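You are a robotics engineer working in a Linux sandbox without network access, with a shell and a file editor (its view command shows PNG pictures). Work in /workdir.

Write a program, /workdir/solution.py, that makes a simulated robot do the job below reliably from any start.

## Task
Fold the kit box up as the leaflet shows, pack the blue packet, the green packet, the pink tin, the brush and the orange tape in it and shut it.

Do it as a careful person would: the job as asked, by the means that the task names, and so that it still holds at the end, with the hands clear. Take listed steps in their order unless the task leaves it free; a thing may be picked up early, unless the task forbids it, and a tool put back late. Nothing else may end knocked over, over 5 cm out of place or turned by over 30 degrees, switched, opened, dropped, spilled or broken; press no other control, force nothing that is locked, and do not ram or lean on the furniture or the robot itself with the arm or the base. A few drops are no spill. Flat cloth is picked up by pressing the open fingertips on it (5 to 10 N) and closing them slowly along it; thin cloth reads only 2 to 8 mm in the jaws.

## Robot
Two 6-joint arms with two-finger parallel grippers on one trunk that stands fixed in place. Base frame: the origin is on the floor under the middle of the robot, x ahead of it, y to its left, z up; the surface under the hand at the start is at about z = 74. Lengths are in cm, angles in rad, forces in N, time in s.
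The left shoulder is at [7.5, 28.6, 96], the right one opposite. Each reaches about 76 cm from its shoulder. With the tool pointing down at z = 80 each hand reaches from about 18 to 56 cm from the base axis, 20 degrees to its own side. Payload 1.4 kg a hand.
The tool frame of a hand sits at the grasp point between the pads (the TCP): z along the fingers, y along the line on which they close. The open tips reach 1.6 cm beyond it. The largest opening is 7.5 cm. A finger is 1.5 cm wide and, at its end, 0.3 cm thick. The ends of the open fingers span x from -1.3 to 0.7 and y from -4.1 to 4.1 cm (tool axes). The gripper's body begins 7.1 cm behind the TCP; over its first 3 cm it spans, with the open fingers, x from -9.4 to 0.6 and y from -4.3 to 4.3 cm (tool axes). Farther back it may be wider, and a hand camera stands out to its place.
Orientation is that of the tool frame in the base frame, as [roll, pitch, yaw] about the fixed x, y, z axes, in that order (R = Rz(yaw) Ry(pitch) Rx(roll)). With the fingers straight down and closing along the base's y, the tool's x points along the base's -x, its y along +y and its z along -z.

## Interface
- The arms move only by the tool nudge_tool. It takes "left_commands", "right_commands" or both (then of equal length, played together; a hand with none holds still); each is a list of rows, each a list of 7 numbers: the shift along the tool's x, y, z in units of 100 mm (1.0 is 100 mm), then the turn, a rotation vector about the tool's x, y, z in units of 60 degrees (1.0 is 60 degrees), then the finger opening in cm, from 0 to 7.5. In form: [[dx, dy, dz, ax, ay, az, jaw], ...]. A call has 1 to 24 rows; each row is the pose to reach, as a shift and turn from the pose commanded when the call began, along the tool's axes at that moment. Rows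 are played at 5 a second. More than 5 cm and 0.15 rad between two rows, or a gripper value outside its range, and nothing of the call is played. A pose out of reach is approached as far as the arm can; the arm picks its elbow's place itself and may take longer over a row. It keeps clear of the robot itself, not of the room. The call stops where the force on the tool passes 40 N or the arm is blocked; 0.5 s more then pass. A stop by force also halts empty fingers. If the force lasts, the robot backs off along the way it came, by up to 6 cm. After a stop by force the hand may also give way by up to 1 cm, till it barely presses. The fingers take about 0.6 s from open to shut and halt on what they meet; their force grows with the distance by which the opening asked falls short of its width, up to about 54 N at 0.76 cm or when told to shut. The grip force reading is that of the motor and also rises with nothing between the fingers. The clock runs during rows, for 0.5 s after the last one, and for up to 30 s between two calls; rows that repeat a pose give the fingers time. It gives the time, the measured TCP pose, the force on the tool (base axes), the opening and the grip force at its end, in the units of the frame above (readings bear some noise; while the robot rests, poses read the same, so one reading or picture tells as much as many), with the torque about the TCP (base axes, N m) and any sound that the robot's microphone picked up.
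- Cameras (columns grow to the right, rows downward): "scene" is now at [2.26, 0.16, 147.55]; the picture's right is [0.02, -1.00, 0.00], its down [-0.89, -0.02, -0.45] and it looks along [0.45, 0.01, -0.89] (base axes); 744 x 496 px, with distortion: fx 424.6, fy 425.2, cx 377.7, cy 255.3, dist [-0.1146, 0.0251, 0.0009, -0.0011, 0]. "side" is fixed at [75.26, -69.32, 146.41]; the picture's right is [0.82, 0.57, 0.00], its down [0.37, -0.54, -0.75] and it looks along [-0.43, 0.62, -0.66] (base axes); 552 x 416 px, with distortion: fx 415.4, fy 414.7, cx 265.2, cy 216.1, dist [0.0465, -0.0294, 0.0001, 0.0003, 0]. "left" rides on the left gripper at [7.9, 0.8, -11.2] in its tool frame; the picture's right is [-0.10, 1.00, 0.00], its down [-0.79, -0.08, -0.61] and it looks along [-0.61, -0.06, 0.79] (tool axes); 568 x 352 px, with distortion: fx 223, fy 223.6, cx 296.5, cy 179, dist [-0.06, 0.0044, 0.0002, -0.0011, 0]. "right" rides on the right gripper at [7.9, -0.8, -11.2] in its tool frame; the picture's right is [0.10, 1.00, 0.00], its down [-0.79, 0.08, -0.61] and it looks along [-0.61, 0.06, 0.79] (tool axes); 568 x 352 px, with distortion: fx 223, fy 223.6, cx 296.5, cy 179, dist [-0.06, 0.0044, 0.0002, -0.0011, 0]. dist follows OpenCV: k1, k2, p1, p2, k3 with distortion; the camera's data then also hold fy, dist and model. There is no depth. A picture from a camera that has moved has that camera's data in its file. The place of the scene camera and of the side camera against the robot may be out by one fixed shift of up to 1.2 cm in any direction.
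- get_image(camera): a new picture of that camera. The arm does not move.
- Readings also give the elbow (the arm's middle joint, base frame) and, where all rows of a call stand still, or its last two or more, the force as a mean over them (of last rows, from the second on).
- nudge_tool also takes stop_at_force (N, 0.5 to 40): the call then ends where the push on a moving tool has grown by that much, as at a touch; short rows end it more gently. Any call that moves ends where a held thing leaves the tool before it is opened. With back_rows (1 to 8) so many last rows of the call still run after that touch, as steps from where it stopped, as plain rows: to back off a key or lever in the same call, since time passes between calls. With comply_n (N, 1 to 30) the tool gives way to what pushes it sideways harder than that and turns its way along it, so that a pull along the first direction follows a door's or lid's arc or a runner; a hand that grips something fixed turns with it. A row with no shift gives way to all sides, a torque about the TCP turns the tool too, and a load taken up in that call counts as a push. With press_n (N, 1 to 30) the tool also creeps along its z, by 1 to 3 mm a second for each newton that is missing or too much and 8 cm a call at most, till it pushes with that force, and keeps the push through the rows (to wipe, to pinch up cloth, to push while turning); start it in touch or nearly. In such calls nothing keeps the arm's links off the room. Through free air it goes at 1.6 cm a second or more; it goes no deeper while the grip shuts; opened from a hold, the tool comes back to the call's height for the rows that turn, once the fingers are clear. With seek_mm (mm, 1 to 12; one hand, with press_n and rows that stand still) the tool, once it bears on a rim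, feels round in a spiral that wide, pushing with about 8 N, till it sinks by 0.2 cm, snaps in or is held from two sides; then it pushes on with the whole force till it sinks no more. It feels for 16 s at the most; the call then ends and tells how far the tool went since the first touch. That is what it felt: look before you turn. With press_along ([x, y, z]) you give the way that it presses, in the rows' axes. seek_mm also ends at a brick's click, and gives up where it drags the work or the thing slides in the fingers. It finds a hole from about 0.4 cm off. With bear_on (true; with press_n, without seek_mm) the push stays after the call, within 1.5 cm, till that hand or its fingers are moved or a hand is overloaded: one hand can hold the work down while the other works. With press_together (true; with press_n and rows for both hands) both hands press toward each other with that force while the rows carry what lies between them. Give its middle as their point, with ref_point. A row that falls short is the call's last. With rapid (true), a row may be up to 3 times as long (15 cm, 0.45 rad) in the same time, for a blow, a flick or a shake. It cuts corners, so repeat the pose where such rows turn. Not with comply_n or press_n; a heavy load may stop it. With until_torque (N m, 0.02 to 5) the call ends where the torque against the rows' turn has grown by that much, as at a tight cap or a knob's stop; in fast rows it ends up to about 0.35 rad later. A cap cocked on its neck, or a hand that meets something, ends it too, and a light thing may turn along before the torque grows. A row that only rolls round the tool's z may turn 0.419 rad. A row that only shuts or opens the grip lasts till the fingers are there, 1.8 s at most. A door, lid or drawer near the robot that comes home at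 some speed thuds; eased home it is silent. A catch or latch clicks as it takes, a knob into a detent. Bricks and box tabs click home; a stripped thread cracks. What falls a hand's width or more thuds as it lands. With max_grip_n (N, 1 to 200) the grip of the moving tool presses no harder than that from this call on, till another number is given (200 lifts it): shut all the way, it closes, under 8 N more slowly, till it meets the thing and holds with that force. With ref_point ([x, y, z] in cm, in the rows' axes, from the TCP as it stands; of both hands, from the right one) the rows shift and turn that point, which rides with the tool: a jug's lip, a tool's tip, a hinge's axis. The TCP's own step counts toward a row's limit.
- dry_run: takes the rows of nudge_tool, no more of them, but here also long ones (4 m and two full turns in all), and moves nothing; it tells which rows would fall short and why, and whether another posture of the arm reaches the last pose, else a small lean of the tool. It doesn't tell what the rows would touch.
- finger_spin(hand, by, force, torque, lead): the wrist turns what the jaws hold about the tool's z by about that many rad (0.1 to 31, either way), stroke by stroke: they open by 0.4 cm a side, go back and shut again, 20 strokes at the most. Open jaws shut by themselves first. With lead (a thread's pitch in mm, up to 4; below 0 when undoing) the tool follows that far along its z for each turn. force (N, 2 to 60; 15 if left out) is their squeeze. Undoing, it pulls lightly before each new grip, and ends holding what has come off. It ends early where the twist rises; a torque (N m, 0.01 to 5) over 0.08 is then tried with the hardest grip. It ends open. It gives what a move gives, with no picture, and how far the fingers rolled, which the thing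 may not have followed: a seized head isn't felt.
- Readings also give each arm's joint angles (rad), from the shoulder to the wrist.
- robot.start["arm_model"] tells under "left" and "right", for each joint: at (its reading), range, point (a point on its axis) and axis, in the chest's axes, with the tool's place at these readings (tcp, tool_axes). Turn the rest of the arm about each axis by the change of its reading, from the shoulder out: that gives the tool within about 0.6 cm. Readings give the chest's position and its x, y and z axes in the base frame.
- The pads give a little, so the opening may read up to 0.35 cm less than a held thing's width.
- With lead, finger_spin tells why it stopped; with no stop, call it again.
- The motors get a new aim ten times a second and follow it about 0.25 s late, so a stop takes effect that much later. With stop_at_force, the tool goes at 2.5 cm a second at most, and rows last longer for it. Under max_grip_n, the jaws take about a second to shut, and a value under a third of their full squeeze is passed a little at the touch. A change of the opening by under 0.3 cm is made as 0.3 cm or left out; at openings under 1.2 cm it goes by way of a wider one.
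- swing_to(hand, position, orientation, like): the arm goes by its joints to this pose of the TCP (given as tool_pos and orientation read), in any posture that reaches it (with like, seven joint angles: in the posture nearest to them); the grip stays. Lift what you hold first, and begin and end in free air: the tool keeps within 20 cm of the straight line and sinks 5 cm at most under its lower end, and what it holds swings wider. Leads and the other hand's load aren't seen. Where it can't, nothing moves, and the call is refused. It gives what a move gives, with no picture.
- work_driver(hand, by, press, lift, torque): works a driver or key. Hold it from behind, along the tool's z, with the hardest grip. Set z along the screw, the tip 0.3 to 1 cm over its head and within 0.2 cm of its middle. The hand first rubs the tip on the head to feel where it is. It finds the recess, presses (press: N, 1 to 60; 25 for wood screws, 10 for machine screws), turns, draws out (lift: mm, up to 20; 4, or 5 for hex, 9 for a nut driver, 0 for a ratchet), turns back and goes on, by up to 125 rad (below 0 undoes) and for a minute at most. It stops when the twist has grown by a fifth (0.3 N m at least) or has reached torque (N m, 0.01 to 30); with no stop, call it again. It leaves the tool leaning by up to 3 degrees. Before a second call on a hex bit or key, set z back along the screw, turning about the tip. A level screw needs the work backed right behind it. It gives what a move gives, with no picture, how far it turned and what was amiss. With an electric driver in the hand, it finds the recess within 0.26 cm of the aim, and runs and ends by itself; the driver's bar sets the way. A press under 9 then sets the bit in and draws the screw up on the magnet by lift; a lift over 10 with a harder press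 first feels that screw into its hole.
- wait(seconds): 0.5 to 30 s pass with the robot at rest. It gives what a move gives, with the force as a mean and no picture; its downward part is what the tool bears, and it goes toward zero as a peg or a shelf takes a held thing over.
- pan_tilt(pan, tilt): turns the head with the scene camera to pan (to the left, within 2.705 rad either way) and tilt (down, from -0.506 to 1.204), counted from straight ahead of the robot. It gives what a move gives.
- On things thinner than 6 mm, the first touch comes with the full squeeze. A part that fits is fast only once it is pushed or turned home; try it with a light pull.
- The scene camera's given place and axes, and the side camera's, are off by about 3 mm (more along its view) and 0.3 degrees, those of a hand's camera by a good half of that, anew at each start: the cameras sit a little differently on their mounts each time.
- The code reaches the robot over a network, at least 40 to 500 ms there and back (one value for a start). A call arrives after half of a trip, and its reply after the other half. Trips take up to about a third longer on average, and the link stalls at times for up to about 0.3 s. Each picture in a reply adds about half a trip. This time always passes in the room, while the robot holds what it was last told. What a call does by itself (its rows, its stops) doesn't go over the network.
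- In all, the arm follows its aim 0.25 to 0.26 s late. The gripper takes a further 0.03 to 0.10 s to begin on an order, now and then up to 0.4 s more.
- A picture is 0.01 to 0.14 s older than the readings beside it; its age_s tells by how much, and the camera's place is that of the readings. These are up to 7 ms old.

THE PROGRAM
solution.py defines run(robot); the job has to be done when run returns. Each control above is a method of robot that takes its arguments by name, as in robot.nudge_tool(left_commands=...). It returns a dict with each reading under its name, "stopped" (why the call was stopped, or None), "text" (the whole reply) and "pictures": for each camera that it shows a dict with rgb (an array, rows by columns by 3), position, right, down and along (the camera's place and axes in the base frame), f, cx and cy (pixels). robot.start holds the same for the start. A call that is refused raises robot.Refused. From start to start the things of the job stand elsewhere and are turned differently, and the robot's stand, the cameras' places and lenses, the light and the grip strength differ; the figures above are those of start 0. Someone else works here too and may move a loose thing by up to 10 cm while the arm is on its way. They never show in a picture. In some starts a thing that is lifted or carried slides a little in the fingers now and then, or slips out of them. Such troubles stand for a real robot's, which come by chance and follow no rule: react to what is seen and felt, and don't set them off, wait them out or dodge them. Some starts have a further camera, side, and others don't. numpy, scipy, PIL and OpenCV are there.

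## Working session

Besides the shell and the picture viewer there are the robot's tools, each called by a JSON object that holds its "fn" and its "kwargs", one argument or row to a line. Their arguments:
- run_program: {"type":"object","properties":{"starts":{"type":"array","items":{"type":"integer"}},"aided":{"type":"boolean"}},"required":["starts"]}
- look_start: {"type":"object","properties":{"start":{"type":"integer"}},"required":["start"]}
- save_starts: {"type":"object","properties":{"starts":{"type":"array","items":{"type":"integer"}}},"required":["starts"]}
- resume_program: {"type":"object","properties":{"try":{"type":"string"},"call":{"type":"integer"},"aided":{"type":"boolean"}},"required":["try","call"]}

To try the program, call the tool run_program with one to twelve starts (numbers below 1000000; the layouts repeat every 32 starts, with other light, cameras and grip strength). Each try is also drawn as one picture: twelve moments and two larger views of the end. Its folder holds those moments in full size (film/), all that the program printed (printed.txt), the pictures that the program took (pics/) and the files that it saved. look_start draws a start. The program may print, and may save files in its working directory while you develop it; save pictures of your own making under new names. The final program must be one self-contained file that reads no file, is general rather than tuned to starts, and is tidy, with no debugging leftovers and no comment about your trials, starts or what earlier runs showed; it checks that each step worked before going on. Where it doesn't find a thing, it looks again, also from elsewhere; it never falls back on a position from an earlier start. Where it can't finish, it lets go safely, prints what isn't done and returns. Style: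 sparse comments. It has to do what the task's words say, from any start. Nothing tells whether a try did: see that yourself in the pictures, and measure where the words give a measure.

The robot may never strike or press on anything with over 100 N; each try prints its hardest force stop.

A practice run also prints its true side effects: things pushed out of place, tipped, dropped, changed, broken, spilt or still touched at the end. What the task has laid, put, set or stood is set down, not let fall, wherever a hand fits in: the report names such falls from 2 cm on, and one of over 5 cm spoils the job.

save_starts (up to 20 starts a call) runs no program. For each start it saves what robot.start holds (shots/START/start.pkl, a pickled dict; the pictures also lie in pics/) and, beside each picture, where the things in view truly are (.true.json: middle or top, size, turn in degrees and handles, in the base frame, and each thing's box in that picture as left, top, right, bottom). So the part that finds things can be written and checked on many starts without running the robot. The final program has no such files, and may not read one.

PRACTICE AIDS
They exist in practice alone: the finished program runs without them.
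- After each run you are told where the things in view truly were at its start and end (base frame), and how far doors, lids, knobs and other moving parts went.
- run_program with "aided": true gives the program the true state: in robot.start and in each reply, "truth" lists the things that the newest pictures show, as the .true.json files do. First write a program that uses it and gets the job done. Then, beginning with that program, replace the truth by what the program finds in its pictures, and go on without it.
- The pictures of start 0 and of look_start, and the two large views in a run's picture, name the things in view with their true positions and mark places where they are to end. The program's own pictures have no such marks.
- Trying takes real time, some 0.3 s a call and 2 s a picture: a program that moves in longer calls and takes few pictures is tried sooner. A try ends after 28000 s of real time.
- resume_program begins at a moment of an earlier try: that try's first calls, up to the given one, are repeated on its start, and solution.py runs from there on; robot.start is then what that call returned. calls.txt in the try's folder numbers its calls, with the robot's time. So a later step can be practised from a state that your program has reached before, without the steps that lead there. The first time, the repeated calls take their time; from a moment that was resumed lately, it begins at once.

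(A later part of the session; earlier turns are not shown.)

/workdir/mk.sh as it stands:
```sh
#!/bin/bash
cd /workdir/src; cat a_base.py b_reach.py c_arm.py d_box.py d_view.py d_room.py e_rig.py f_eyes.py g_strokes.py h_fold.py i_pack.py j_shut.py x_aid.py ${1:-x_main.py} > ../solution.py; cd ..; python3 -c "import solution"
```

```bash
cd /workdir; cat src/i_pack.py src/j_shut.py src/x_aid.py src/x_main.py
```

```text
# ---------------------------------------------------------------- packing

SLOTS = {'blue packet': (-5, 3.9), 'green packet': (5.25, 3.9), 'pink tin': (3.6, -3), 'brush': (.25, 3.9), 'orange tape': (-3.6, -3)}


def across(name, yaw, rock, roll):
    """Tool orientations that close across an item, and the fingertips' offsets from the middle of its foot."""
    turn, rock, roll = grid(np.arange(0, 360, 15 if ITEMS[name][0] == ITEMS[name][1] else 180), rock, roll)
    R = spin(EZ, yaw + turn * DEG) @ spin(EY, rock * DEG) @ spin(EX, roll * DEG) @ frame(-EZ, EX)
    low = .3 + .65 * abs(R[:, 2, 0]) + ITEMS[name][1] / 2 * abs(R[:, 2, 1])
    return R, along(low, EZ) + .6 * R[:, :, 2] * vec(1, 1, 0), rock, roll


def pick_stroke(name, pose, rock):
    R, offset, rock, roll = across(name, pose[2], [rock], (-10, 0, 10))
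    tip, jaw = vec(*pose[:2], TABLE) + offset, min(7.5, ITEMS[name][1] + 2.6)
    above = tip + along(8.5 - offset[:, 2], EZ) - 3 * R[:, :, 2] * vec(1, 1, 0)
    keys = [key(above, R, jaw), key(tip + 2.5 * EZ, R, jaw), key(tip + along(1.3 * abs(R[:, 2, 1]), EZ), R, jaw), key(tip, R, ITEMS[name][1])]
    return Stroke(keys + [key(above, R, ITEMS[name][1])], abs(roll) / 6 + abs(rock - 8) / 25)


def place_stroke(name, held, hand=0):
    R, offset, rock, roll = across(name, np.pi / 2, held + vec(-10, 0, 10), [0])
    tip, jaw = vec(*SLOTS[name], CARD) + offset, ITEMS[name][1] + .9
    above = tip + along(8.5 - offset[:, 2], EZ)
    keys = [key(above, R, jaw), key(tip + 2.5 * EZ, R, jaw), key(tip, R, jaw, -1.5 * EZ), key(above, R, jaw)]
    return Stroke(keys, abs(rock - held) / 8, hand)


def drag_stroke(start, ends, cost):
    """The shut fingers press on an item and draw it along."""
    tools = leanings(60, 15, 8)
    i, j = (a.astype(int) for a in grid(range(len(tools)), range(len(ends))))
    R, pull = tools[i], unit(ends[j] - start)
    offset = 1.8 * EZ + along(.65 * np.clip(8 * R[:, 2, 0], -1, 1), R[:, :, 0]) - .3 * pull
    start, end, force = start + offset, ends[j] + offset, 2 * pull - 4.5 * EZ
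    keys = [key(start + 6 * EZ - 4 * R[:, :, 2] * vec(1, 1, 0), R), key(start + .8 * EZ, R), key(start, R, 0, -4.5 * EZ), key(end, R, 0, force)]
    return Stroke(keys + [key(end, R), key(end + 6 * EZ, R)], cost[j] + 2 * (1 + R[:, 2, 2]))


class Packer(Folder):
    """Puts the items into the open box."""

    def footprint(self, name):
        return self.box.local(self.room.top(name, self.room.items[name]))

    def packed(self, name):
        if name not in self.contents():
            return False
        u, v = self.footprint(name).T[:2]
        return abs(u).max() < 8.9 and -6.4 < v.min() and v.max() < 8.7

    def spot_with_hand(self, names):
        self.room.items.update({name: pose for name, pose in self.room.spot(self.views[1], self.box, self.random).items() if name in names})

    def seek(self, name):
        """Look for an item with the head, and then with the hands."""
        self.room.items.pop(name, None)
        self.review()
        for x, y in zip(*grid((36, 52), (38, -38, 10, -10))):
            if name in self.room.items:
                return
            arm = self.arms['left' if y > 0 else 'right']
            self.viewpoint(arm, vec(x, y, TABLE + 20))
            self.glance(arm.name, 3)
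            self.spot_with_hand(set(ITEMS) - set(self.room.items))
        if name not in self.room.items:
            raise Trouble(f'the {name} is not found')

    def sight(self, plan, name):
        """Go above an item and look at it from there; gives how far it is from where it was."""
        self.begin(plan)
        was = self.room.items.pop(name)
        self.look(plan.hand)
        self.spot_with_hand([name])
        if name not in self.room.items:
            self.room.items[name] = was
            raise Trouble(f'the {name} is not under the hand')
        pose = self.room.items[name]
        pose[2] = was[2] + wrap(pose[2] - was[2], np.pi) * (ITEMS[name][0] > ITEMS[name][1])
        return norm((pose - was) * vec(1, 1, 6))

    def drag(self, name):
        """Draw an item to where it is easy to take, or to its place if it lies in the box."""
        start = vec(*self.room.items[name][:2], TABLE)
        if name in self.contents():
            ends, cost = self.box.world(vec(*SLOTS[name], 0))[None], np.zeros(1)
        else:
            way, far = grid(np.arange(16) * np.pi / 8, (5, 9, 14, 19))
            ends = start + along(far * np.cos(way), EX) + along(far * np.sin(way), EY)
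            things = np.vstack([self.box.world(self.box.rims()), self.room.loose([name])])[:, :2]
            gaps = norm(np.linspace(start, ends, 5)[1:, :, None, :2] - things).min(-1) - ITEMS[name][0] / 2
            reach = np.hypot(ends[:, 0] - 6, abs(ends[:, 1]) - 30)
            cost = (np.exp(1 - gaps / 1.5).clip(0, 9).sum(0) + np.exp((reach - 48) / 7) + np.exp((28 - reach) / 3) + far / 20
                    + 99 * (self.room.rim_gap(ends) < 6))
            ends, cost = ends[np.argsort(cost)[:5]], np.sort(cost)[:5]
        plan = self.choose(drag_stroke(start, ends, cost), self.obstacles([name]))
        if plan.margin < -.6:
            raise Trouble(f'the {name} is out of reach')
        if self.sight(plan, name) < 4:
            shift = vec(*self.room.items[name][:2], TABLE) - start
            keys = [key(tip + shift, *rest) for tip, *rest in plan.keys]
            self.move(plan.arm, keys[:3], step=1., hold=3)
            self.move(plan.arm, keys[3:], step=1.)
            self.seek(name)
        self.log('drag', plan, name, self.room.items[name])

    def carry(self, name, pick, rock):
        arm, width = pick.arm, ITEMS[name][1]
        keys = pick_stroke(name, self.room.items[name], rock).keys(pick.index)
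        self.move(arm, keys[:3], step=1.5)
        held = self.grip(arm, 0, 18, hold=5)
        del self.room.items[name]
        if abs(held - width) > .9:
            raise Trouble(f'missed the {name}')
        self.room.handled.add(name)
        self.room.stowed.discard(name)
        self.move(arm, [key(*k[:2]) for k in keys[3:]], step=1.5)
        place = self.plan(place_stroke(name, rock), others=self.arms[OTHER[arm.name]].balls(), hands=[arm.name])
        self.park(self.arms[OTHER[arm.name]], place.balls())
        self.travel(arm, key(*place.keys[0][:2]), 4., .1)
        self.glance(arm.name)
        keys = self.again(place, place_stroke(name, rock))
        self.move(arm, [key(tip, R, 0, force) for tip, R, jaw, force, moment in keys[:3]], step=1.2)
        self.log('carry', pick, name, rock, place.margin, held, arm.width, self.box.local(arm.pose()[0]))
        if abs(arm.width - width) > .9:
            raise Trouble(f'lost the {name}')
        self.grip(arm, keys[3][2], hold=4)
        self.room.stowed.add(name)
        self.move(arm, keys[3:], step=1.5)
        self.room.items[name] = vec(*self.box.world(vec(*SLOTS[name], 0))[:2], self.box.pose[2] + np.pi / 2)
        self.look(arm.name)
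        self.spot_with_hand([name])

    def pack(self, name):
        def step():
            if name not in self.room.items or self.failures:
                self.seek(name)
            if self.packed(name):
                return
            options = []
            for hand, rock in [(hand, rock) for hand in HANDS for rock in (-12, 0, 12, 24, 34)]:
                pick = self.choose(pick_stroke(name, self.room.items[name], rock), self.obstacles([name]), hands=[hand])
                if pick.margin > -.2:
                    place = self.choose(place_stroke(name, rock).moved(*placement(self.box.pose)), self.obstacles([name]), hands=[hand])
                    options.append((pick.score + min(place.score, 30 - place.margin), place.margin, pick, rock))
            if not options:
                return self.drag(name)
            score, margin, pick, rock = min(options, key=lambda option: option[0])
            if margin < -.3:
                pose = self.box.pose
                self.suit(place_stroke(name, rock, pick.arm.side * np.sign(np.cos(pose[2]))))
                if self.box.pose is not pose:
                    return
            if self.sight(pick, name) < 2:
                self.carry(name, pick, rock)
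            self.log('packed', None, name, self.box.local(vec(*self.room.items[name][:2], 0))[:2])
        self.persist('packing the ' + name, lambda: self.packed(name), step, 9)

    def pack_all(self):
        for name in list(ITEMS) * 2:
            self.pack(name)

# ---------------------------------------------------------------- shutting

class Job(Packer):
    """Raises the lid and shuts it, its flap tucked in behind the front wall."""

    def slope(self):
        return self.box.angle['back'] + self.box.angle['lid']

    def lift_lid(self, clasp, hand):
        plan = self.plan(lift_stroke(self.box), family('back'), clasp.arm.balls(), [hand])
        plan, keys = self.bring(plan, lambda: lift_stroke(self.box))
        self.move(plan.arm, keys[:2])
        if self.grip(plan.arm, 0, 10, hold=4) < .08:
            raise Trouble('missed the wing')
        self.move(plan.arm, keys[2:8])
        self.move(plan.arm, keys[8:], max_grip_n=200)
        self.expect('back', self.box.angle['back'] + 9, 9)
        self.expect('lid', self.box.angle['lid'] + 4, 6)
        self.look(hand)
        self.log('lifted', plan)

    def raise_lid(self):
        lid, wall, ajar = family('back'), family('front') + EARS[2:], Box(self.box.pose)
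        ajar.angle.update(back=max(15., self.box.angle['back']), lid=self.box.angle['lid'])
        self.suit(lift_stroke(self.box), push_stroke(ajar), clasp_stroke(ajar))
        push, clasp = self.partners(lambda: push_stroke(ajar), lid, lambda: clasp_stroke(ajar), wall, True)
        clasp, holding = self.approach(lambda: clasp_stroke(self.box), wall, clasp, push.balls()[:1], [clasp.hand])
        self.move(clasp.arm, holding[:2])
        if self.grip(clasp.arm, 0, 14, hold=4) < .08:
            raise Trouble('missed the front wall')
        self.move(clasp.arm, holding[2:4])
        for attempt in range(3):
            if lid_end(self.box)[2] < 3.5:
                self.lift_lid(clasp, push.hand)
        if lid_end(self.box)[2] < 3:
            raise Trouble('the lid lies flat')
        push, keys = self.bring(self.plan(push_stroke(self.box), lid, clasp.balls(), [push.hand], True), lambda: push_stroke(self.box))
        holding = self.again(clasp, clasp_stroke(self.box))
        self.move(push.arm, keys[:3])
        self.move(push.arm, keys[3:9])
        self.move(clasp.arm, holding[2:3])
        self.move(clasp.arm, [key(holding[2][0] + .6 * placement(self.box.pose)[0][:, 1], holding[2][1], 2.1), holding[8]], step=1.)
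        self.move(push.arm, keys[9:10])
        self.move(clasp.arm, holding[10:])
        self.move(push.arm, keys[10:11])
        self.room.items = {}
        self.expect('back', 89, 2)
        self.expect('lid', 57, 6)
        self.look(clasp.hand)
        self.log('over', push)
        if self.slope() < 130:
            raise Trouble('the lid has fallen back')
        self.cap(clasp.arm, push.arm, keys[11:])

    def cap(self, arm, other, away=()):
        start, flap, v = self.slope() - 88, self.box.angle['flap'], placement(self.box.pose)[0][:, 1]

        def make():
            return cap_stroke(start, flap)

        there = other.balls()
        cap = self.choose(make().moved(*placement(self.box.pose)), None, [there] * 3 + [there + 99] * 9, [arm.name], True)
        self.last = cap
        self.travel(arm, cap.keys[0])
        self.move(arm, cap.keys[1:3], step=1.)
        if away:
            self.move(other, away)
        prop = self.plan(prop_stroke(), NAMES, cap.balls(), [other.name])
        self.travel(other, prop.keys[0])
        self.expect('lid', max(start + 2, 64), 3)
        self.glance(other.name)
        self.log('took', cap)
        propping = self.again(prop, prop_stroke())
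        self.move(other, propping[:4], step=1.)
        self.box.pose[:2] += (self.box.local(other.pose()[0])[1] - 9.7) * v[:2]
        keys, bias = self.again(cap, make()), np.zeros(3)
        for i in range(3, 8):
            bias = self.settle(arm, keys[i], bias, vec(3, 3, 1))
            self.log('cap', prop, i, bias, self.box.local(arm.pose()[0])[1:], self.box.local(keys[i][0])[1:])
        self.move(arm, keys[8:11], step=1.)
        self.move(arm, keys[11:])
        self.move(other, propping[4:])
        self.expect('back', 87, 2)
        self.expect('lid', 88, 10)
        self.expect('flap', 80, 20)
        self.look(arm.name)
        self.log('shut', None)

    def shut(self):
        def step():
            if self.box.angle['back'] < 25:
                for name in EARS[:2]:
                    self.fold_ear(name, 77)
            self.release()
            self.doubt.update(dict.fromkeys(WINGS + EARS, FIXED))
            if self.slope() < 130:
                return self.raise_lid()
            cap = cap_stroke(self.slope() - 88, self.box.angle['flap'])
            self.suit(cap, prop_stroke())
            plan = self.plan(cap)
            self.park(self.arms[OTHER[plan.hand]], plan.balls())
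            self.cap(plan.arm, self.arms[OTHER[plan.hand]])
        self.persist('shutting the lid', lambda: self.slope() > 174, step, 4, ['back', 'lid', 'flap'])
import pickle, os, glob, time
np.set_printoptions(precision=1, suppress=True, linewidth=200)
import builtins
def print(*a):
    with open('log.txt', 'a') as f: builtins.print(*a, file=f)
TRUE = {'front': 'front wall', 'top': 'wall top', 'inner': 'inner wall', 'back': 'back wall', 'lid': 'lid', 'flap': 'lid flap'}
for _t, _w in (('+', 'right'), ('-', 'left')):
    TRUE.update({'side' + _t: _w + ' side', 'front ear' + _t: _w + ' front ear', 'back ear' + _t: _w + ' back ear', 'wing' + _t: _w + ' lid wing'})
SHORT = {n: ''.join(w[0] for w in n.split())+(n[-1] if n[-1] in '+-' else n[1:3]) for n in TRUE}


SEEN = {}


class Spy:
    def __init__(s, robot):
        s.r, s.start, s.Refused, s.n, s.T, s.clock, s.fresh = robot, robot.start, robot.Refused, 0, {}, robot.start['clock'], {}
        s.take(robot.start)

    def take(s, r):
        s.clock = r.get('clock', s.clock)
        s.P = (getattr(s, 'P', None) if 'P' in s.__dict__ else [])[-3:] + [(c, {**{k: v for k, v in p.items() if k != 'rgb'}, 'n': s.n}) for c, p in (r.get('pictures') or {}).items()]
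        for t in r.get('truth', []): s.T[t['name']] = t; s.fresh[t['name']] = s.n

    def __getattr__(s, name):
        def call(**k):
            r = getattr(s.r, name)(**k); s.n += 1; s.take(r)
            if name == 'nudge_tool':
                s.reply = r
                odd = [l for l in r['text'].split('\n') if not l.startswith(('left_', 'right_', 'chest', 'head', 'clock', 'truth', 'stops so far')) and 'joints allow' not in l and l]
                if odd: print('   ', s.n, ' / '.join(odd)[:400])
            return r
        return call

    def pics(s, n): return dict(s.P[-n:])

    def angles(s):
        A = {n: s.T['kit box ' + w]['now'] for n, w in TRUE.items() if 'kit box ' + w in s.T}
        if 'lid' in A and 'centre' in s.T['kit box lid'] and s.fresh['kit box lid'] >= s.fresh.get('kit box back wall', -1) and s.T['kit box lid']['centre'][2] > 75:
            p = Box(s.pose()).local(vec(*s.T['kit box lid']['centre'])); l = A['lid'] * DEG
            A['back'] = (np.arctan2(p[2] - .15, p[1] - 9.15) - np.arctan2(8.68 * np.sin(l), 5.05 + 8.68 * np.cos(l))) / DEG
        return A

    def pose(s):
        b = s.T['kit box']; return vec(*b['centre'][:2], b['yaw'] * DEG)


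class Dev:
    def log(self, what, plan, *more):
        if what == 'rise': return more[0] and print('   rise %.2f' % more[0], more[1], more[2])
        if what in ("up", "stroke", "again", "rock", "tuck"): T = self.robot.angles(); return print(self.robot.n, what, *[round(float(m), 2) if isinstance(m, float) else m for m in more], "f%.0f t%.1f s%.1f" % (T["front"], T["top"], T["top"] + T["inner"]) if "top" in T and "inner" in T and "front" in T else "")
        T, E = self.robot.angles(), dict(self.box.angle)
        if not T: T = E
        for X in (T, E):
            if 'top' in X and 'inner' in X: X['inner'] += X['top']
        new = [n for n, a in T.items() if n in E and (abs(a - SEEN.get(n, (0, 0))[0]) > 2.5 or abs(E[n] - SEEN.get(n, (0, 0))[1]) > 4)]
        A = ' '.join('%s %.0f%s%.0f' % (SHORT[n], E[n], '/' if self.robot.n - self.robot.fresh.get('kit box ' + TRUE[n], 0) < 4 else '~', T[n]) for n in new)
        SEEN.update({n: (T[n], E[n]) for n in new})
        p = self.box.pose / vec(1, 1, DEG); e = p - self.robot.pose() / vec(1, 1, DEG) if 'kit box' in self.robot.T else 0 * p; e[2] = wrap(e[2], 360)
        print('%d %.0fs' % (self.robot.n, self.robot.clock), what, plan and '%s m%.1f' % (plan.hand[0], plan.margin), *[round(float(m), 2) if isinstance(m, float) else m for m in more],
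              '|', p.round(), e if abs(e / (1, 1, 4)).max() > .3 else '', 'sh%.2f' % self.share if self.share < .8 else '', A)

    def play(self, arm, aims, jaws, *more, **options):
        try:
            return super().play(arm, aims, jaws, *more, **options)
        finally:
            r = self.robot.reply; F = np.array(r[arm.name + '_contact_force'])
            if norm(F) > 15 or norm(arm.force[:3]) > 10:
                with open('forces.txt', 'a') as f: builtins.print(self.robot.n, arm.name[0], 'plan', arm.force[:3], 'read', F, 'felt', arm.felt(), 'q', arm.q, 'tip', arm.pose()[0], 'z', arm.pose()[1][:, 2], 'w %.1f' % arm.width, r['stopped'] or '', file=f)

    def glance(self, hand=None, shift=1.5, learn=False):
        D = dict(arms={h: dict(a.__dict__) for h, a in self.arms.items()}, prior=(self.box.pose.copy(), dict(self.box.angle)), doubt=dict(self.doubt), shift=shift, learn=learn,
                 error=self.error, spread=self.spread, room={k: v for k, v in self.room.__dict__.items() if k not in ('bare', 'maps')})
        ok = super().glance(hand, shift, learn)
        D.update(pics=self.robot.pics(len(self.views)), T=dict(self.robot.T), fresh=dict(self.robot.fresh), fit=(self.box.pose.copy(), dict(self.box.angle), self.share, ok), items=dict(self.room.items))
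        if not ok: print('   not seen', self.robot.n, '%.2f' % self.share)
        pickle.dump(D, open('look%04d.pkl' % self.robot.n, 'wb'))
        return ok

    def checkpoint(self, label):
        state = {k: v for k, v in self.__dict__.items() if k not in ('robot', 'arms', 'box', 'room', 'last', 'failures', 'views', 'cramped')}
        D = dict(state=state, arms={h: a.__dict__ for h, a in self.arms.items()}, box=self.box.__dict__, room={k: v for k, v in self.room.__dict__.items() if k != 'maps'}, T=self.robot.T, n=self.robot.n, label=label,
                 start={k: v for k, v in self.robot.start.items() if k != 'pictures'})
        self.note(self.robot.wait(seconds=.5)); D['n'] = self.robot.n; D['clock'] = self.robot.clock; D['tip'] = self.arms['left'].q.copy()
        if not os.environ.get('MOCK'): pickle.dump(D, open('/workdir/ck/%s_%s.pkl' % (os.path.basename(os.getcwd()), label), 'wb'))
        print('checkpoint', label, 'call', self.robot.n)


def resumed(Job, robot):
    spy = Spy(robot)
    if robot.start['clock'] < 1: return Job(spy), None
    for f in sorted(glob.glob('/workdir/ck/*.pkl'))[::-1]:
        D = pickle.load(open(f, 'rb'))
        if abs(D['clock'] - robot.start['clock']) < .06 and abs(np.array(robot.start['left_joint angles'])[JOINTS] - D['tip']).max() < .01:
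            spy.start = D['start']; job = Job(spy); job.__dict__.update(D['state']); job.box = Box(vec(0, 0, 0)); job.box.__dict__.update(D['box']); job.room.__dict__.update(D['room'])
            for h in HANDS: job.arms[h].__dict__.update(D['arms'][h])
            job.clicked |= D['state'].get('tucked', False); spy.T = {**D['T'], **spy.T}; spy.fresh = dict.fromkeys(spy.T, 0); spy.n = D['n']; print('resumed', f)
            return job, D['label']
    raise RuntimeError('no checkpoint %s' % robot.start['clock'])





def at_look(Job, robot, run, n, pressed=(), tucked=False):
    spy = Spy(robot); C = pickle.load(open('/workdir/ck/%s_cal.pkl' % run, 'rb')); D = pickle.load(open('/workdir/runs/%s/look%04d.pkl' % (run, n), 'rb'))
    spy.start = C['start']; job = Job(spy); job.__dict__.update(C['state']); job.room.__dict__.update(C['room']); job.room.__dict__.update(D['room']); job.room.items = dict(D['items'])
    job.box = Box(D['fit'][0]); job.box.angle = dict(D['fit'][1]); job.doubt = {k: min(v, 4.) for k, v in D['doubt'].items()}; job.pressed, job.clicked = set(pressed), tucked
    for h in HANDS: job.arms[h].__dict__.update(D['arms'][h])
    spy.T = {**D['T'], **spy.T}; spy.fresh = dict.fromkeys(spy.T, 0); spy.n = n
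    return job


class Trial(Dev, Job):
    pass


def run(robot):
    job, at = resumed(Trial, robot)
    def cal():
        job.find_blank(); job.calibrate(); r = job.room
        job.log('cal', None, vec(r.near, r.far, r.right, r.left), r.leaflet / vec(1, 1, DEG), {n[:5]: round(float(norm(p[:2] - job.robot.T[n]['centre'][:2])), 1) if n in job.robot.T else 0 for n, p in r.items.items()})
    steps = [('cal', cal)] + job.fold_up() + [('pack', job.pack_all), ('shut', job.shut)]
    first = [n for n, f in steps].index(at) + 1 if at else 0
    for n, f in steps[first:]:
        try: f()
        except Exception:
            import traceback; print(traceback.format_exc()[-900:]); return
        job.checkpoint(n)
    job.stand_back(); print('cpu %.0f' % time.process_time())
```

```bash
cd /workdir; ./mk.sh; ls runs | tail -3; df -h /workdir | tail -1; du -sh runs ck
```

```text
119_start36
120_start41
121_start41
/dev/vda        252G  7.7G   74G  10% /
6.0G	runs
193M	ck
```

{"fn": "run_program", "kwargs": {
  "starts": [45,61,41,63,48,53,39,46,55,34,49,40],
  "aided": true
}}

```text
start 45: the program ran to its end; ended at 1581 s after 745 calls; force stops 2, the hardest at 40 N; side effects: wj kit is still touched; picture: runs/122_start45/film.png
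truly, at the start (base frame, cm): kit box middle [39.8, -2.5, 74.1], turned -17.0 degrees; blue packet middle [61.4, -26.0, 74.9], turned 58.0 degrees; kit box inside top [39.8, -2.3, 74.3], turned -17.0 degrees; green packet middle [34.3, -40.6, 74.9], turned -105.0 degrees; pink tin middle [43.5, -30.0, 74.8], turned 167.0 degrees; brush middle [37.7, 46.2, 74.9], turned 52.0 degrees; orange tape middle [55.7, 41.0, 74.9], turned 147.0 degrees; kit box lid flap middle [49.8, 29.7, 74.1], turned to 0.0 degrees (shut 90.0, open 0.0); kit box left lid wing middle [35.5, 23.2, 74.1], turned to 0.0 degrees (shut 90.0, open 0.0); kit box inner wall middle [34.6, -19.1, 74.1], turned to -0.0 degrees (shut 90.0, open 0.0); kit box wall top middle [35.4, -16.4, 74.1], turned to -0.0 degrees (shut 90.0, open 0.0); kit box lid middle [46.6, 19.4, 74.1], turned to 0.0 degrees (shut 90.0, open 0.0); kit box front wall middle [36.3, -13.7, 74.1], turned to -0.0 degrees (shut 90.0, open 0.0); clamp bar middle [55.0, -69.0, 74.5], turned 0.0 degrees; kit box left front ear middle [24.1, -9.9, 74.1], turned to -0.0 degrees (shut 90.0, open 0.0); kit box right front ear middle [48.4, -17.5, 74.1], turned to -0.0 degrees (shut 90.0, open 0.0)
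truly, at the end (base frame, cm): kit box middle [39.2, -3.1, 74.1], turned -6.0 degrees; blue packet middle [61.4, -26.0, 74.9], turned 58.0 degrees; kit box inside top [39.2, -2.9, 74.3], turned -6.0 degrees; green packet middle [34.3, -40.6, 74.9], turned -105.0 degrees; pink tin middle [43.5, -30.0, 74.8], turned 167.0 degrees; brush middle [37.7, 46.2, 74.9], turned 52.0 degrees; orange tape middle [55.7, 41.0, 74.9], turned 147.0 degrees; kit box back wall middle [40.5, 8.6, 74.1], turned to 0.1 degrees (shut 90.0, open 0.0); kit box left back ear middle [32.9, 6.6, 76.8], turned to 87.9 degrees (shut 90.0, open 0.0); kit box right lid wing middle [51.9, 19.0, 76.1], turned to 74.9 degrees (shut 90.0, open 0.0); kit box right back ear middle [47.5, 5.2, 76.8], turned to 83.6 degrees (shut 90.0, open 0.0); kit box left side middle [29.1, -2.0, 76.7], turned to 88.7 degrees (shut 90.0, open 0.0); kit box right side middle [49.4, -4.2, 76.7], turned to 88.7 degrees (shut 90.0, open 0.0); kit box inner wall middle [38.3, -11.5, 76.9], turned to 99.9 degrees (shut 90.0, open 0.0); kit box front wall middle [38.2, -12.2, 76.7], turned to 89.5 degrees (shut 90.0, open 0.0); kit box wall top middle [38.3, -11.9, 79.3], turned to 79.2 degrees (shut 90.0, open 0.0)
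truly, parts that move: kit box lid flap turns from 90 (shut) to 0 (open) degrees: 0 at the start, 0 to 117.3 on the way, 59.4 at the end; kit box left lid wing turns from 90 (shut) to 0 (open) degrees: 0 at the start, 0 to 129.3 on the way, 67.4 at the end; kit box inner wall turns from 90 (shut) to 0 (open) degrees: -0 at the start, -0.1 to 123.9 on the way, 99.9 at the end; kit box wall top turns from 90 (shut) to 0 (open) degrees: -0 at the start, -1.8 to 81.5 on the way, 79.2 at the end; kit box lid turns from 90 (shut) to 0 (open) degrees: 0 at the start, -0.5 to 1.2 on the way, -0 at the end; kit box front wall turns from 90 (shut) to 0 (open) degrees: -0 at the start, -1 to 95.2 on the way, 89.5 at the end; kit box left front ear turns from 90 (shut) to 0 (open) degrees: -0 at the start, -17.1 to 167.8 on the way, 89.6 at the end; kit box right front ear turns from 90 (shut) to 0 (open) degrees: -0 at the start, -40.5 to 147.9 on the way, 89.6 at the end

start 61: the program ran to its end; ended at 1587 s after 752 calls; force stops 1, the hardest at 40 N; side effects: none; picture: runs/122_start61/film.png
truly, at the start (base frame, cm): kit box middle [52.3, -10.4, 74.1], turned 14.0 degrees; blue packet middle [49.1, -47.2, 74.9], turned 163.0 degrees; kit box inside top [52.3, -10.2, 74.3], turned 14.0 degrees; green packet middle [52.8, -37.2, 74.9], turned 50.0 degrees; pink tin middle [66.1, -37.0, 74.8], turned -148.0 degrees; brush middle [41.4, 41.9, 74.9], turned 26.0 degrees; orange tape middle [50.4, 33.9, 74.9], turned -16.0 degrees; kit box lid flap middle [44.1, 22.3, 74.1], turned to 0.0 degrees (shut 90.0, open 0.0); kit box lid middle [46.7, 11.8, 74.1], turned to 0.0 degrees (shut 90.0, open 0.0); kit box left front ear middle [42.8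, -24.9, 74.1], turned to -0.0 degrees (shut 90.0, open 0.0); kit box left lid wing middle [35.3, 9.3, 74.1], turned to 0.0 degrees (shut 90.0, open 0.0); kit box right lid wing middle [58.0, 15.0, 74.1], turned to 0.0 degrees (shut 90.0, open 0.0)
truly, at the end (base frame, cm): kit box middle [44.4, -7.7, 74.1], turned 10.0 degrees; blue packet middle [37.8, -4.4, 75.2], turned -79.0 degrees; kit box inside top [44.3, -7.5, 74.3], turned 10.0 degrees; green packet middle [47.1, -2.6, 75.2], turned 100.0 degrees; pink tin middle [66.1, -37.0, 74.8], turned -148.0 degrees; brush middle [41.4, 41.9, 74.9], turned 26.0 degrees; orange tape middle [55.5, 38.9, 74.9], turned 27.0 degrees; kit box right front ear middle [53.0, -15.1, 76.8], turned to 89.6 degrees (shut 90.0, open 0.0); kit box wall top middle [45.9, -16.4, 79.3], turned to 84.9 degrees (shut 90.0, open 0.0); kit box front wall middle [45.9, -16.7, 76.7], turned to 89.5 degrees (shut 90.0, open 0.0); kit box inner wall middle [45.8, -16.0, 76.8], turned to 94.2 degrees (shut 90.0, open 0.0); kit box left front ear middle [38.7, -17.6, 76.8], turned to 89.7 degrees (shut 90.0, open 0.0); kit box lid flap middle [38.8, 24.5, 76.0], turned to 59.9 degrees (shut 90.0, open 0.0); kit box right side middle [54.4, -5.9, 76.7], turned to 88.9 degrees (shut 90.0, open 0.0); kit box left lid wing middle [30.9, 13.6, 76.1], turned to 93.2 degrees (shut 90.0, open 0.0); kit box lid middle [40.4, 14.9, 74.2], turned to -0.1 degrees (shut 90.0, open 0.0)
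truly, parts that move: kit box lid flap turns from 90 (shut) to 0 (open) degrees: 0 at the start, 0 to 117.6 on the way, 59.9 at the end; kit box lid turns from 90 (shut) to 0 (open) degrees: 0 at the start, -1.7 to 1.6 on the way, -0.1 at the end; kit box left front ear turns from 90 (shut) to 0 (open) degrees: -0 at the start, -20.3 to 167.7 on the way, 89.7 at the end; kit box left lid wing turns from 90 (shut) to 0 (open) degrees: 0 at the start, 0 to 172 on the way, 93.2 at the end; kit box right lid wing turns from 90 (shut) to 0 (open) degrees: 0 at the start, 0 to 172 on the way, 93.8 at the end; kit box left side turns from 90 (shut) to 0 (open) degrees: 0 at the start, 0 to 146.5 on the way, 88.9 at the end; kit box inner wall turns from 90 (shut) to 0 (open) degrees: -0 at the start, -0.3 to 123.4 on the way, 94.2 at the end; kit box back wall turns from 90 (shut) to 0 (open) degrees: -0 at the start, -1.2 to 1.9 on the way, 0.1 at the end

start 41: the program ran to its end; ended at 1579 s after 705 calls; force stops 0; side effects: none; picture: runs/122_start41/film.png
truly, at the start (base frame, cm): kit box middle [45.4, 5.5, 74.1], turned 38.0 degrees; blue packet middle [32.1, -30.2, 74.9], turned 56.0 degrees; kit box inside top [45.3, 5.7, 74.3], turned 38.0 degrees; green packet middle [46.7, -33.5, 74.9], turned -21.0 degrees; pink tin middle [57.4, -23.6, 74.8], turned 35.0 degrees; brush middle [63.5, 46.6, 74.9], turned 135.0 degrees; orange tape middle [35.7, 57.0, 74.9], turned 71.0 degrees; kit box lid flap middle [24.7, 32.1, 74.1], turned to 0.0 degrees (shut 90.0, open 0.0); kit box right lid wing middle [40.3, 31.1, 74.1], turned to 0.0 degrees (shut 90.0, open 0.0); kit box lid middle [31.3, 23.6, 74.1], turned to -0.0 degrees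 (shut 90.0, open 0.0); kit box right back ear middle [48.2, 22.6, 74.1], turned to 0.0 degrees (shut 90.0, open 0.0); kit box left front ear middle [42.6, -11.5, 74.1], turned to 0.0 degrees (shut 90.0, open 0.0); kit box left lid wing middle [21.9, 16.7, 74.1], turned to 0.0 degrees (shut 90.0, open 0.0)
truly, at the end (base frame, cm): kit box middle [45.3, -2.8, 74.1], turned 7.0 degrees; blue packet middle [39.0, 0.4, 75.2], turned 99.0 degrees; kit box inside top [45.2, -2.7, 74.3], turned 7.0 degrees; green packet middle [49.4, 1.0, 75.2], turned -83.0 degrees; pink tin middle [48.7, -4.9, 75.1], turned 111.0 degrees; brush middle [44.3, 1.0, 75.2], turned 97.0 degrees; orange tape middle [40.8, -6.1, 75.2], turned -92.0 degrees; kit box left front ear middle [39.2, -12.5, 76.7], turned to 89.6 degrees (shut 90.0, open 0.0); kit box wall top middle [46.3, -11.6, 79.3], turned to 76.2 degrees (shut 90.0, open 0.0); kit box front wall middle [46.4, -11.9, 76.7], turned to 89.6 degrees (shut 90.0, open 0.0); kit box inner wall middle [46.3, -11.2, 76.9], turned to 102.8 degrees (shut 90.0, open 0.0); kit box lid flap middle [46.2, -10.8, 76.5], turned to 85.6 degrees (shut 90.0, open 0.0); kit box left side middle [35.2, -4.1, 76.7], turned to 89.6 degrees (shut 90.0, open 0.0); kit box left lid wing middle [35.6, -3.6, 76.9], turned to 90.0 degrees (shut 90.0, open 0.0)
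truly, parts that move: kit box lid flap turns from 90 (shut) to 0 (open) degrees: 0 at the start, 0 to 127.3 on the way, 85.6 at the end; kit box right lid wing turns from 90 (shut) to 0 (open) degrees: 0 at the start, 0 to 172 on the way, 93.7 at the end; kit box lid turns from 90 (shut) to 0 (open) degrees: -0 at the start, -2.3 to 94.2 on the way, 94.2 at the end; kit box right back ear turns from 90 (shut) to 0 (open) degrees: 0 at the start, -32.2 to 149.2 on the way, 89.5 at the end; kit box left front ear turns from 90 (shut) to 0 (open) degrees: 0 at the start, -14.6 to 168 on the way, 89.6 at the end; kit box left lid wing turns from 90 (shut) to 0 (open) degrees: 0 at the start, 0 to 172 on the way, 90 at the end; kit box back wall turns from 90 (shut) to 0 (open) degrees: -0 at the start, -1 to 90.5 on the way, 87.9 at the end; kit box left back ear turns from 90 (shut) to 0 (open) degrees: 0 at the start, -14.7 to 167.6 on the way, 89.5 at the end

start 63: the program ran to its end; ended at 1672 s after 746 calls; force stops 0; side effects: none; picture: runs/122_start63/film.png
truly, at the start (base frame, cm): kit box middle [49.0, 2.1, 74.1], turned 0.0 degrees; blue packet middle [43.8, -23.7, 74.9], turned 153.0 degrees; kit box inside top [49.0, 2.3, 74.3], turned 0.0 degrees; green packet middle [54.8, -31.7, 74.9], turned -60.0 degrees; pink tin middle [36.9, -39.1, 74.8], turned -40.0 degrees; brush middle [50.9, 47.5, 74.9], turned 139.0 degrees; orange tape middle [29.5, 37.0, 74.9], turned -74.0 degrees; kit box left back ear middle [36.4, 13.9, 74.1], turned to 0.0 degrees (shut 90.0, open 0.0); kit box left lid wing middle [37.5, 25.5, 74.1], turned to 0.0 degrees (shut 90.0, open 0.0); kit box left side middle [36.3, 2.2, 74.1], turned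 to 0.0 degrees (shut 90.0, open 0.0); kit box back wall middle [49.1, 13.8, 74.1], turned to -0.0 degrees (shut 90.0, open 0.0); kit box lid middle [49.2, 25.0, 74.1], turned to 0.0 degrees (shut 90.0, open 0.0); kit box left front ear middle [36.2, -9.5, 74.1], turned to -0.0 degrees (shut 90.0, open 0.0); kit box lid flap middle [49.3, 35.8, 74.1], turned to 0.0 degrees (shut 90.0, open 0.0); kit box front wall middle [49.0, -9.6, 74.1], turned to -0.0 degrees (shut 90.0, open 0.0); kit box right back ear middle [61.8, 13.7, 74.1], turned to 0.0 degrees (shut 90.0, open 0.0)
truly, at the end (base frame, cm): kit box middle [44.5, -3.5, 74.1], turned 9.0 degrees; blue packet middle [38.3, -0.2, 75.2], turned -80.0 degrees; kit box inside top [44.5, -3.3, 74.3], turned 9.0 degrees; green packet middle [48.5, 1.1, 75.2], turned 99.0 degrees; brush middle [43.8, 0.6, 75.2], turned 98.0 degrees; orange tape middle [40.9, -6.5, 75.2], turned -87.0 degrees; kit box left front ear middle [38.7, -13.3, 76.7], turned to 89.6 degrees (shut 90.0, open 0.0); kit box wall top middle [45.8, -12.2, 79.3], turned to 80.7 degrees (shut 90.0, open 0.0); kit box front wall middle [45.9, -12.5, 76.7], turned to 89.5 degrees (shut 90.0, open 0.0); kit box inner wall middle [45.8, -11.8, 76.9], turned to 98.4 degrees (shut 90.0, open 0.0); kit box lid flap middle [45.7, -11.4, 77.0], turned to 86.7 degrees (shut 90.0, open 0.0); kit box left side middle [34.4, -5.0, 76.7], turned to 89.6 degrees (shut 90.0, open 0.0)
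truly, parts that move: kit box left back ear turns from 90 (shut) to 0 (open) degrees: 0 at the start, -60.9 to 165 on the way, 89.4 at the end; kit box left lid wing turns from 90 (shut) to 0 (open) degrees: 0 at the start, 0 to 172 on the way, 89.7 at the end; kit box left side turns from 90 (shut) to 0 (open) degrees: 0 at the start, 0 to 158.1 on the way, 89.6 at the end; kit box back wall turns from 90 (shut) to 0 (open) degrees: -0 at the start, -3.1 to 90.5 on the way, 87.6 at the end; kit box lid turns from 90 (shut) to 0 (open) degrees: 0 at the start, -1.7 to 94.5 on the way, 93 at the end; kit box left front ear turns from 90 (shut) to 0 (open) degrees: -0 at the start, -66.4 to 168.4 on the way, 89.6 at the end; kit box lid flap turns from 90 (shut) to 0 (open) degrees: 0 at the start, 0 to 122.8 on the way, 86.7 at the end; kit box front wall turns from 90 (shut) to 0 (open) degrees: -0 at the start, -1.3 to 91.5 on the way, 89.5 at the end

start 48: the program ran to its end; ended at 2144 s after 920 calls; force stops 0; side effects: none; picture: runs/122_start48/film.png
truly, at the start (base frame, cm): kit box middle [50.7, -9.8, 74.1], turned 23.0 degrees; blue packet middle [42.8, -36.9, 74.9], turned -142.0 degrees; kit box inside top [50.6, -9.6, 74.3], turned 23.0 degrees; green packet middle [78.0, -31.6, 74.9], turned 78.0 degrees; pink tin middle [52.1, -37.9, 74.8], turned 66.0 degrees; brush middle [57.2, 32.4, 74.9], turned 28.0 degrees; orange tape middle [46.0, 47.1, 74.9], turned 151.0 degrees; kit box lid flap middle [37.5, 21.2, 74.1], turned to 0.0 degrees (shut 90.0, open 0.0); kit box left front ear middle [43.6, -25.6, 74.1], turned to -0.0 degrees (shut 90.0, open 0.0); kit box lid middle [41.7, 11.3, 74.1], turned to -0.0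 degrees (shut 90.0, open 0.0); kit box left side middle [39.0, -14.7, 74.1], turned to 0.0 degrees (shut 90.0, open 0.0); kit box right lid wing middle [52.3, 16.2, 74.1], turned to 0.0 degrees (shut 90.0, open 0.0); kit box left lid wing middle [30.8, 7.1, 74.1], turned to 0.0 degrees (shut 90.0, open 0.0)
truly, at the end (base frame, cm): kit box middle [45.4, -8.6, 74.1], turned 14.0 degrees; blue packet middle [39.1, -6.0, 75.2], turned -75.0 degrees; kit box inside top [45.3, -8.5, 74.3], turned 14.0 degrees; green packet middle [48.8, -3.4, 75.2], turned 105.0 degrees; pink tin middle [49.2, -10.6, 75.1], turned -175.0 degrees; brush middle [69.0, 33.5, 74.9], turned 79.0 degrees; orange tape middle [46.2, 47.3, 74.9], turned 154.0 degrees; kit box lid flap middle [37.4, 23.0, 76.0], turned to 60.4 degrees (shut 90.0, open 0.0); kit box left front ear middle [40.5, -19.0, 76.8], turned to 89.6 degrees (shut 90.0, open 0.0); kit box left side middle [35.5, -11.1, 76.7], turned to 88.7 degrees (shut 90.0, open 0.0); kit box left lid wing middle [30.4, 11.6, 76.1], turned to 94.1 degrees (shut 90.0, open 0.0); kit box wall top middle [47.5, -17.2, 79.3], turned to 80.1 degrees (shut 90.0, open 0.0); kit box front wall middle [47.6, -17.5, 76.7], turned to 89.5 degrees (shut 90.0, open 0.0); kit box inner wall middle [47.5, -16.8, 76.9], turned to 99.0 degrees (shut 90.0, open 0.0); kit box lid middle [39.7, 13.6, 74.2], turned to -0.0 degrees (shut 90.0, open 0.0); kit box right lid wing middle [48.9, 16.3, 76.1], turned to 94.6 degrees (shut 90.0, open 0.0)
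truly, parts that move: kit box lid flap turns from 90 (shut) to 0 (open) degrees: 0 at the start, 0 to 116.9 on the way, 60.4 at the end; kit box left front ear turns from 90 (shut) to 0 (open) degrees: -0 at the start, -13.6 to 167.4 on the way, 89.6 at the end; kit box lid turns from 90 (shut) to 0 (open) degrees: -0 at the start, -1.5 to 1.7 on the way, -0 at the end; kit box left side turns from 90 (shut) to 0 (open) degrees: 0 at the start, 0 to 144.1 on the way, 88.7 at the end; kit box right lid wing turns from 90 (shut) to 0 (open) degrees: 0 at the start, 0 to 172 on the way, 94.6 at the end; kit box left lid wing turns from 90 (shut) to 0 (open) degrees: 0 at the start, 0 to 172 on the way, 94.1 at the end; kit box back wall turns from 90 (shut) to 0 (open) degrees: -0 at the start, -1.5 to 1.5 on the way, 0 at the end; kit box right back ear turns from 90 (shut) to 0 (open) degrees: 0 at the start, -42.4 to 158.5 on the way, 85 at the end

start 53: the program ran to its end; ended at 1408 s after 669 calls; force stops 5, the hardest at 40 N; side effects: wj kit is still touched; picture: runs/122_start53/film.png
truly, at the start (base frame, cm): kit box middle [39.3, 18.7, 74.1], turned 6.0 degrees; blue packet middle [32.4, -18.4, 74.9], turned 136.0 degrees; kit box inside top [39.2, 18.8, 74.3], turned 6.0 degrees; green packet middle [59.5, -16.2, 74.9], turned -135.0 degrees; pink tin middle [64.9, -0.4, 74.8], turned 26.0 degrees; brush middle [25.1, 59.7, 74.9], turned -101.0 degrees; orange tape middle [35.5, 64.0, 74.9], turned -97.0 degrees; kit box lid flap middle [35.7, 52.1, 74.1], turned to 0.0 degrees (shut 90.0, open 0.0); kit box left lid wing middle [25.2, 40.6, 74.1], turned to 0.0 degrees (shut 90.0, open 0.0); kit box lid middle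 [36.8, 41.5, 74.1], turned to 0.0 degrees (shut 90.0, open 0.0); clamp bar middle [50.0, -54.0, 74.5], turned 0.0 degrees; kit box left back ear middle [25.4, 28.9, 74.1], turned to 0.0 degrees (shut 90.0, open 0.0); kit box right lid wing middle [48.4, 43.0, 74.1], turned to 0.0 degrees (shut 90.0, open 0.0); kit box back wall middle [38.0, 30.3, 74.1], turned to -0.0 degrees (shut 90.0, open 0.0); purple swatch middle [41.0, -71.0, 74.4], turned -90.0 degrees; orange swatch middle [59.9, -62.0, 74.4], turned -90.0 degrees
truly, at the end (base frame, cm): kit box middle [36.0, -0.7, 74.1], turned 11.0 degrees; blue packet middle [38.4, -28.6, 74.9], turned 91.0 degrees; kit box inside top [36.0, -0.5, 74.3], turned 11.0 degrees; green packet middle [62.6, -16.0, 74.9], turned -114.0 degrees; pink tin middle [64.9, -0.4, 74.8], turned 26.0 degrees; brush middle [25.1, 59.7, 74.9], turned -101.0 degrees; orange tape middle [35.5, 64.0, 74.9], turned -97.0 degrees; kit box back wall middle [33.8, 10.8, 74.1], turned to 0.1 degrees (shut 90.0, open 0.0); kit box inner wall middle [37.8, -10.6, 79.9], turned to 71.6 degrees (shut 90.0, open 0.0); kit box left back ear middle [26.9, 6.9, 76.9], turned to 83.5 degrees (shut 90.0, open 0.0); kit box right back ear middle [41.7, 9.8, 76.9], turned to 82.0 degrees (shut 90.0, open 0.0); kit box wall top middle [38.3, -12.8, 78.5], turned to 30.5 degrees (shut 90.0, open 0.0); kit box left front ear middle [30.3, -10.8, 76.9], turned to 89.1 degrees (shut 90.0, open 0.0); kit box front wall middle [38.0, -11.2, 76.2], turned to 52.2 degrees (shut 90.0, open 0.0); kit box left side middle [25.8, -2.6, 76.7], turned to 85.7 degrees (shut 90.0, open 0.0); kit box right side middle [46.2, 1.2, 76.7], turned to 85.7 degrees (shut 90.0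, open 0.0)
truly, parts that move: kit box lid flap turns from 90 (shut) to 0 (open) degrees: 0 at the start, 0 to 0.2 on the way, 0.2 at the end; kit box left lid wing turns from 90 (shut) to 0 (open) degrees: 0 at the start, 0 to 0.3 on the way, 0.2 at the end; kit box lid turns from 90 (shut) to 0 (open) degrees: 0 at the start, -0.2 to 6.7 on the way, -0.1 at the end; kit box left back ear turns from 90 (shut) to 0 (open) degrees: 0 at the start, -43.9 to 161.2 on the way, 83.5 at the end; kit box right lid wing turns from 90 (shut) to 0 (open) degrees: 0 at the start, 0 to 0.2 on the way, 0.2 at the end; kit box back wall turns from 90 (shut) to 0 (open) degrees: -0 at the start, -8.5 to 3.6 on the way, 0.1 at the end; kit box left side turns from 90 (shut) to 0 (open) degrees: 0 at the start, 0 to 152.1 on the way, 85.7 at the end; kit box right back ear turns from 90 (shut) to 0 (open) degrees: 0 at the start, -44.9 to 154.3 on the way, 82 at the end

start 39: the program ran to its end; ended at 1438 s after 721 calls; force stops 0; side effects: none; picture: runs/122_start39/film.png
truly, at the start (base frame, cm): kit box middle [50.3, -6.7, 74.1], turned 18.0 degrees; blue packet middle [41.4, -34.5, 74.9], turned 156.0 degrees; kit box inside top [50.3, -6.6, 74.3], turned 18.0 degrees; green packet middle [66.1, -29.0, 74.9], turned 42.0 degrees; pink tin middle [67.9, -40.1, 74.8], turned 129.0 degrees; brush middle [48.4, 43.9, 74.9], turned -131.0 degrees; orange tape middle [65.0, 32.8, 74.9], turned 135.0 degrees; kit box lid flap middle [40.0, 25.3, 74.1], turned to 0.0 degrees (shut 90.0, open 0.0); kit box left lid wing middle [32.0, 11.8, 74.1], turned to 0.0 degrees (shut 90.0, open 0.0); kit box lid middle [43.3, 15.1, 74.1], turned to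 -0.0 degrees (shut 90.0, open 0.0); kit box left front ear middle [41.8, -21.8, 74.1], turned to -0.0 degrees (shut 90.0, open 0.0); kit box right lid wing middle [54.3, 19.0, 74.1], turned to 0.0 degrees (shut 90.0, open 0.0)
truly, at the end (base frame, cm): kit box middle [45.2, -4.0, 74.1], turned -2.0 degrees; blue packet middle [39.6, 0.0, 75.2], turned -91.0 degrees; kit box inside top [45.2, -3.8, 74.3], turned -2.0 degrees; green packet middle [49.8, 0.2, 75.2], turned 90.0 degrees; pink tin middle [48.0, -7.3, 75.1], turned -138.0 degrees; brush middle [44.9, -0.4, 75.2], turned 88.0 degrees; orange tape middle [40.8, -6.9, 75.2], turned 50.0 degrees; kit box left front ear middle [37.7, -12.6, 76.7], turned to 89.6 degrees (shut 90.0, open 0.0); kit box wall top middle [44.9, -12.8, 79.3], turned to 77.7 degrees (shut 90.0, open 0.0); kit box front wall middle [44.9, -13.1, 76.7], turned to 89.6 degrees (shut 90.0, open 0.0); kit box inner wall middle [44.9, -12.4, 76.9], turned to 101.4 degrees (shut 90.0, open 0.0); kit box left back ear middle [38.1, 5.1, 76.7], turned to 89.5 degrees (shut 90.0, open 0.0); kit box lid flap middle [45.0, -12.0, 76.5], turned to 85.5 degrees (shut 90.0, open 0.0)
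truly, parts that move: kit box lid flap turns from 90 (shut) to 0 (open) degrees: 0 at the start, 0 to 126.1 on the way, 85.5 at the end; kit box left lid wing turns from 90 (shut) to 0 (open) degrees: 0 at the start, 0 to 172 on the way, 89.4 at the end; kit box lid turns from 90 (shut) to 0 (open) degrees: -0 at the start, -0.7 to 94.3 on the way, 94.3 at the end; kit box left front ear turns from 90 (shut) to 0 (open) degrees: -0 at the start, -14.6 to 168.1 on the way, 89.6 at the end; kit box right lid wing turns from 90 (shut) to 0 (open) degrees: 0 at the start, 0 to 172 on the way, 92.4 at the end; kit box left side turns from 90 (shut) to 0 (open) degrees: 0 at the start, 0 to 144.6 on the way, 89.6 at the end; kit box inner wall turns from 90 (shut) to 0 (open) degrees: -0 at the start, -0.2 to 121.8 on the way, 101.4 at the end; kit box back wall turns from 90 (shut) to 0 (open) degrees: -0 at the start, -1.8 to 90.5 on the way, 87.7 at the end

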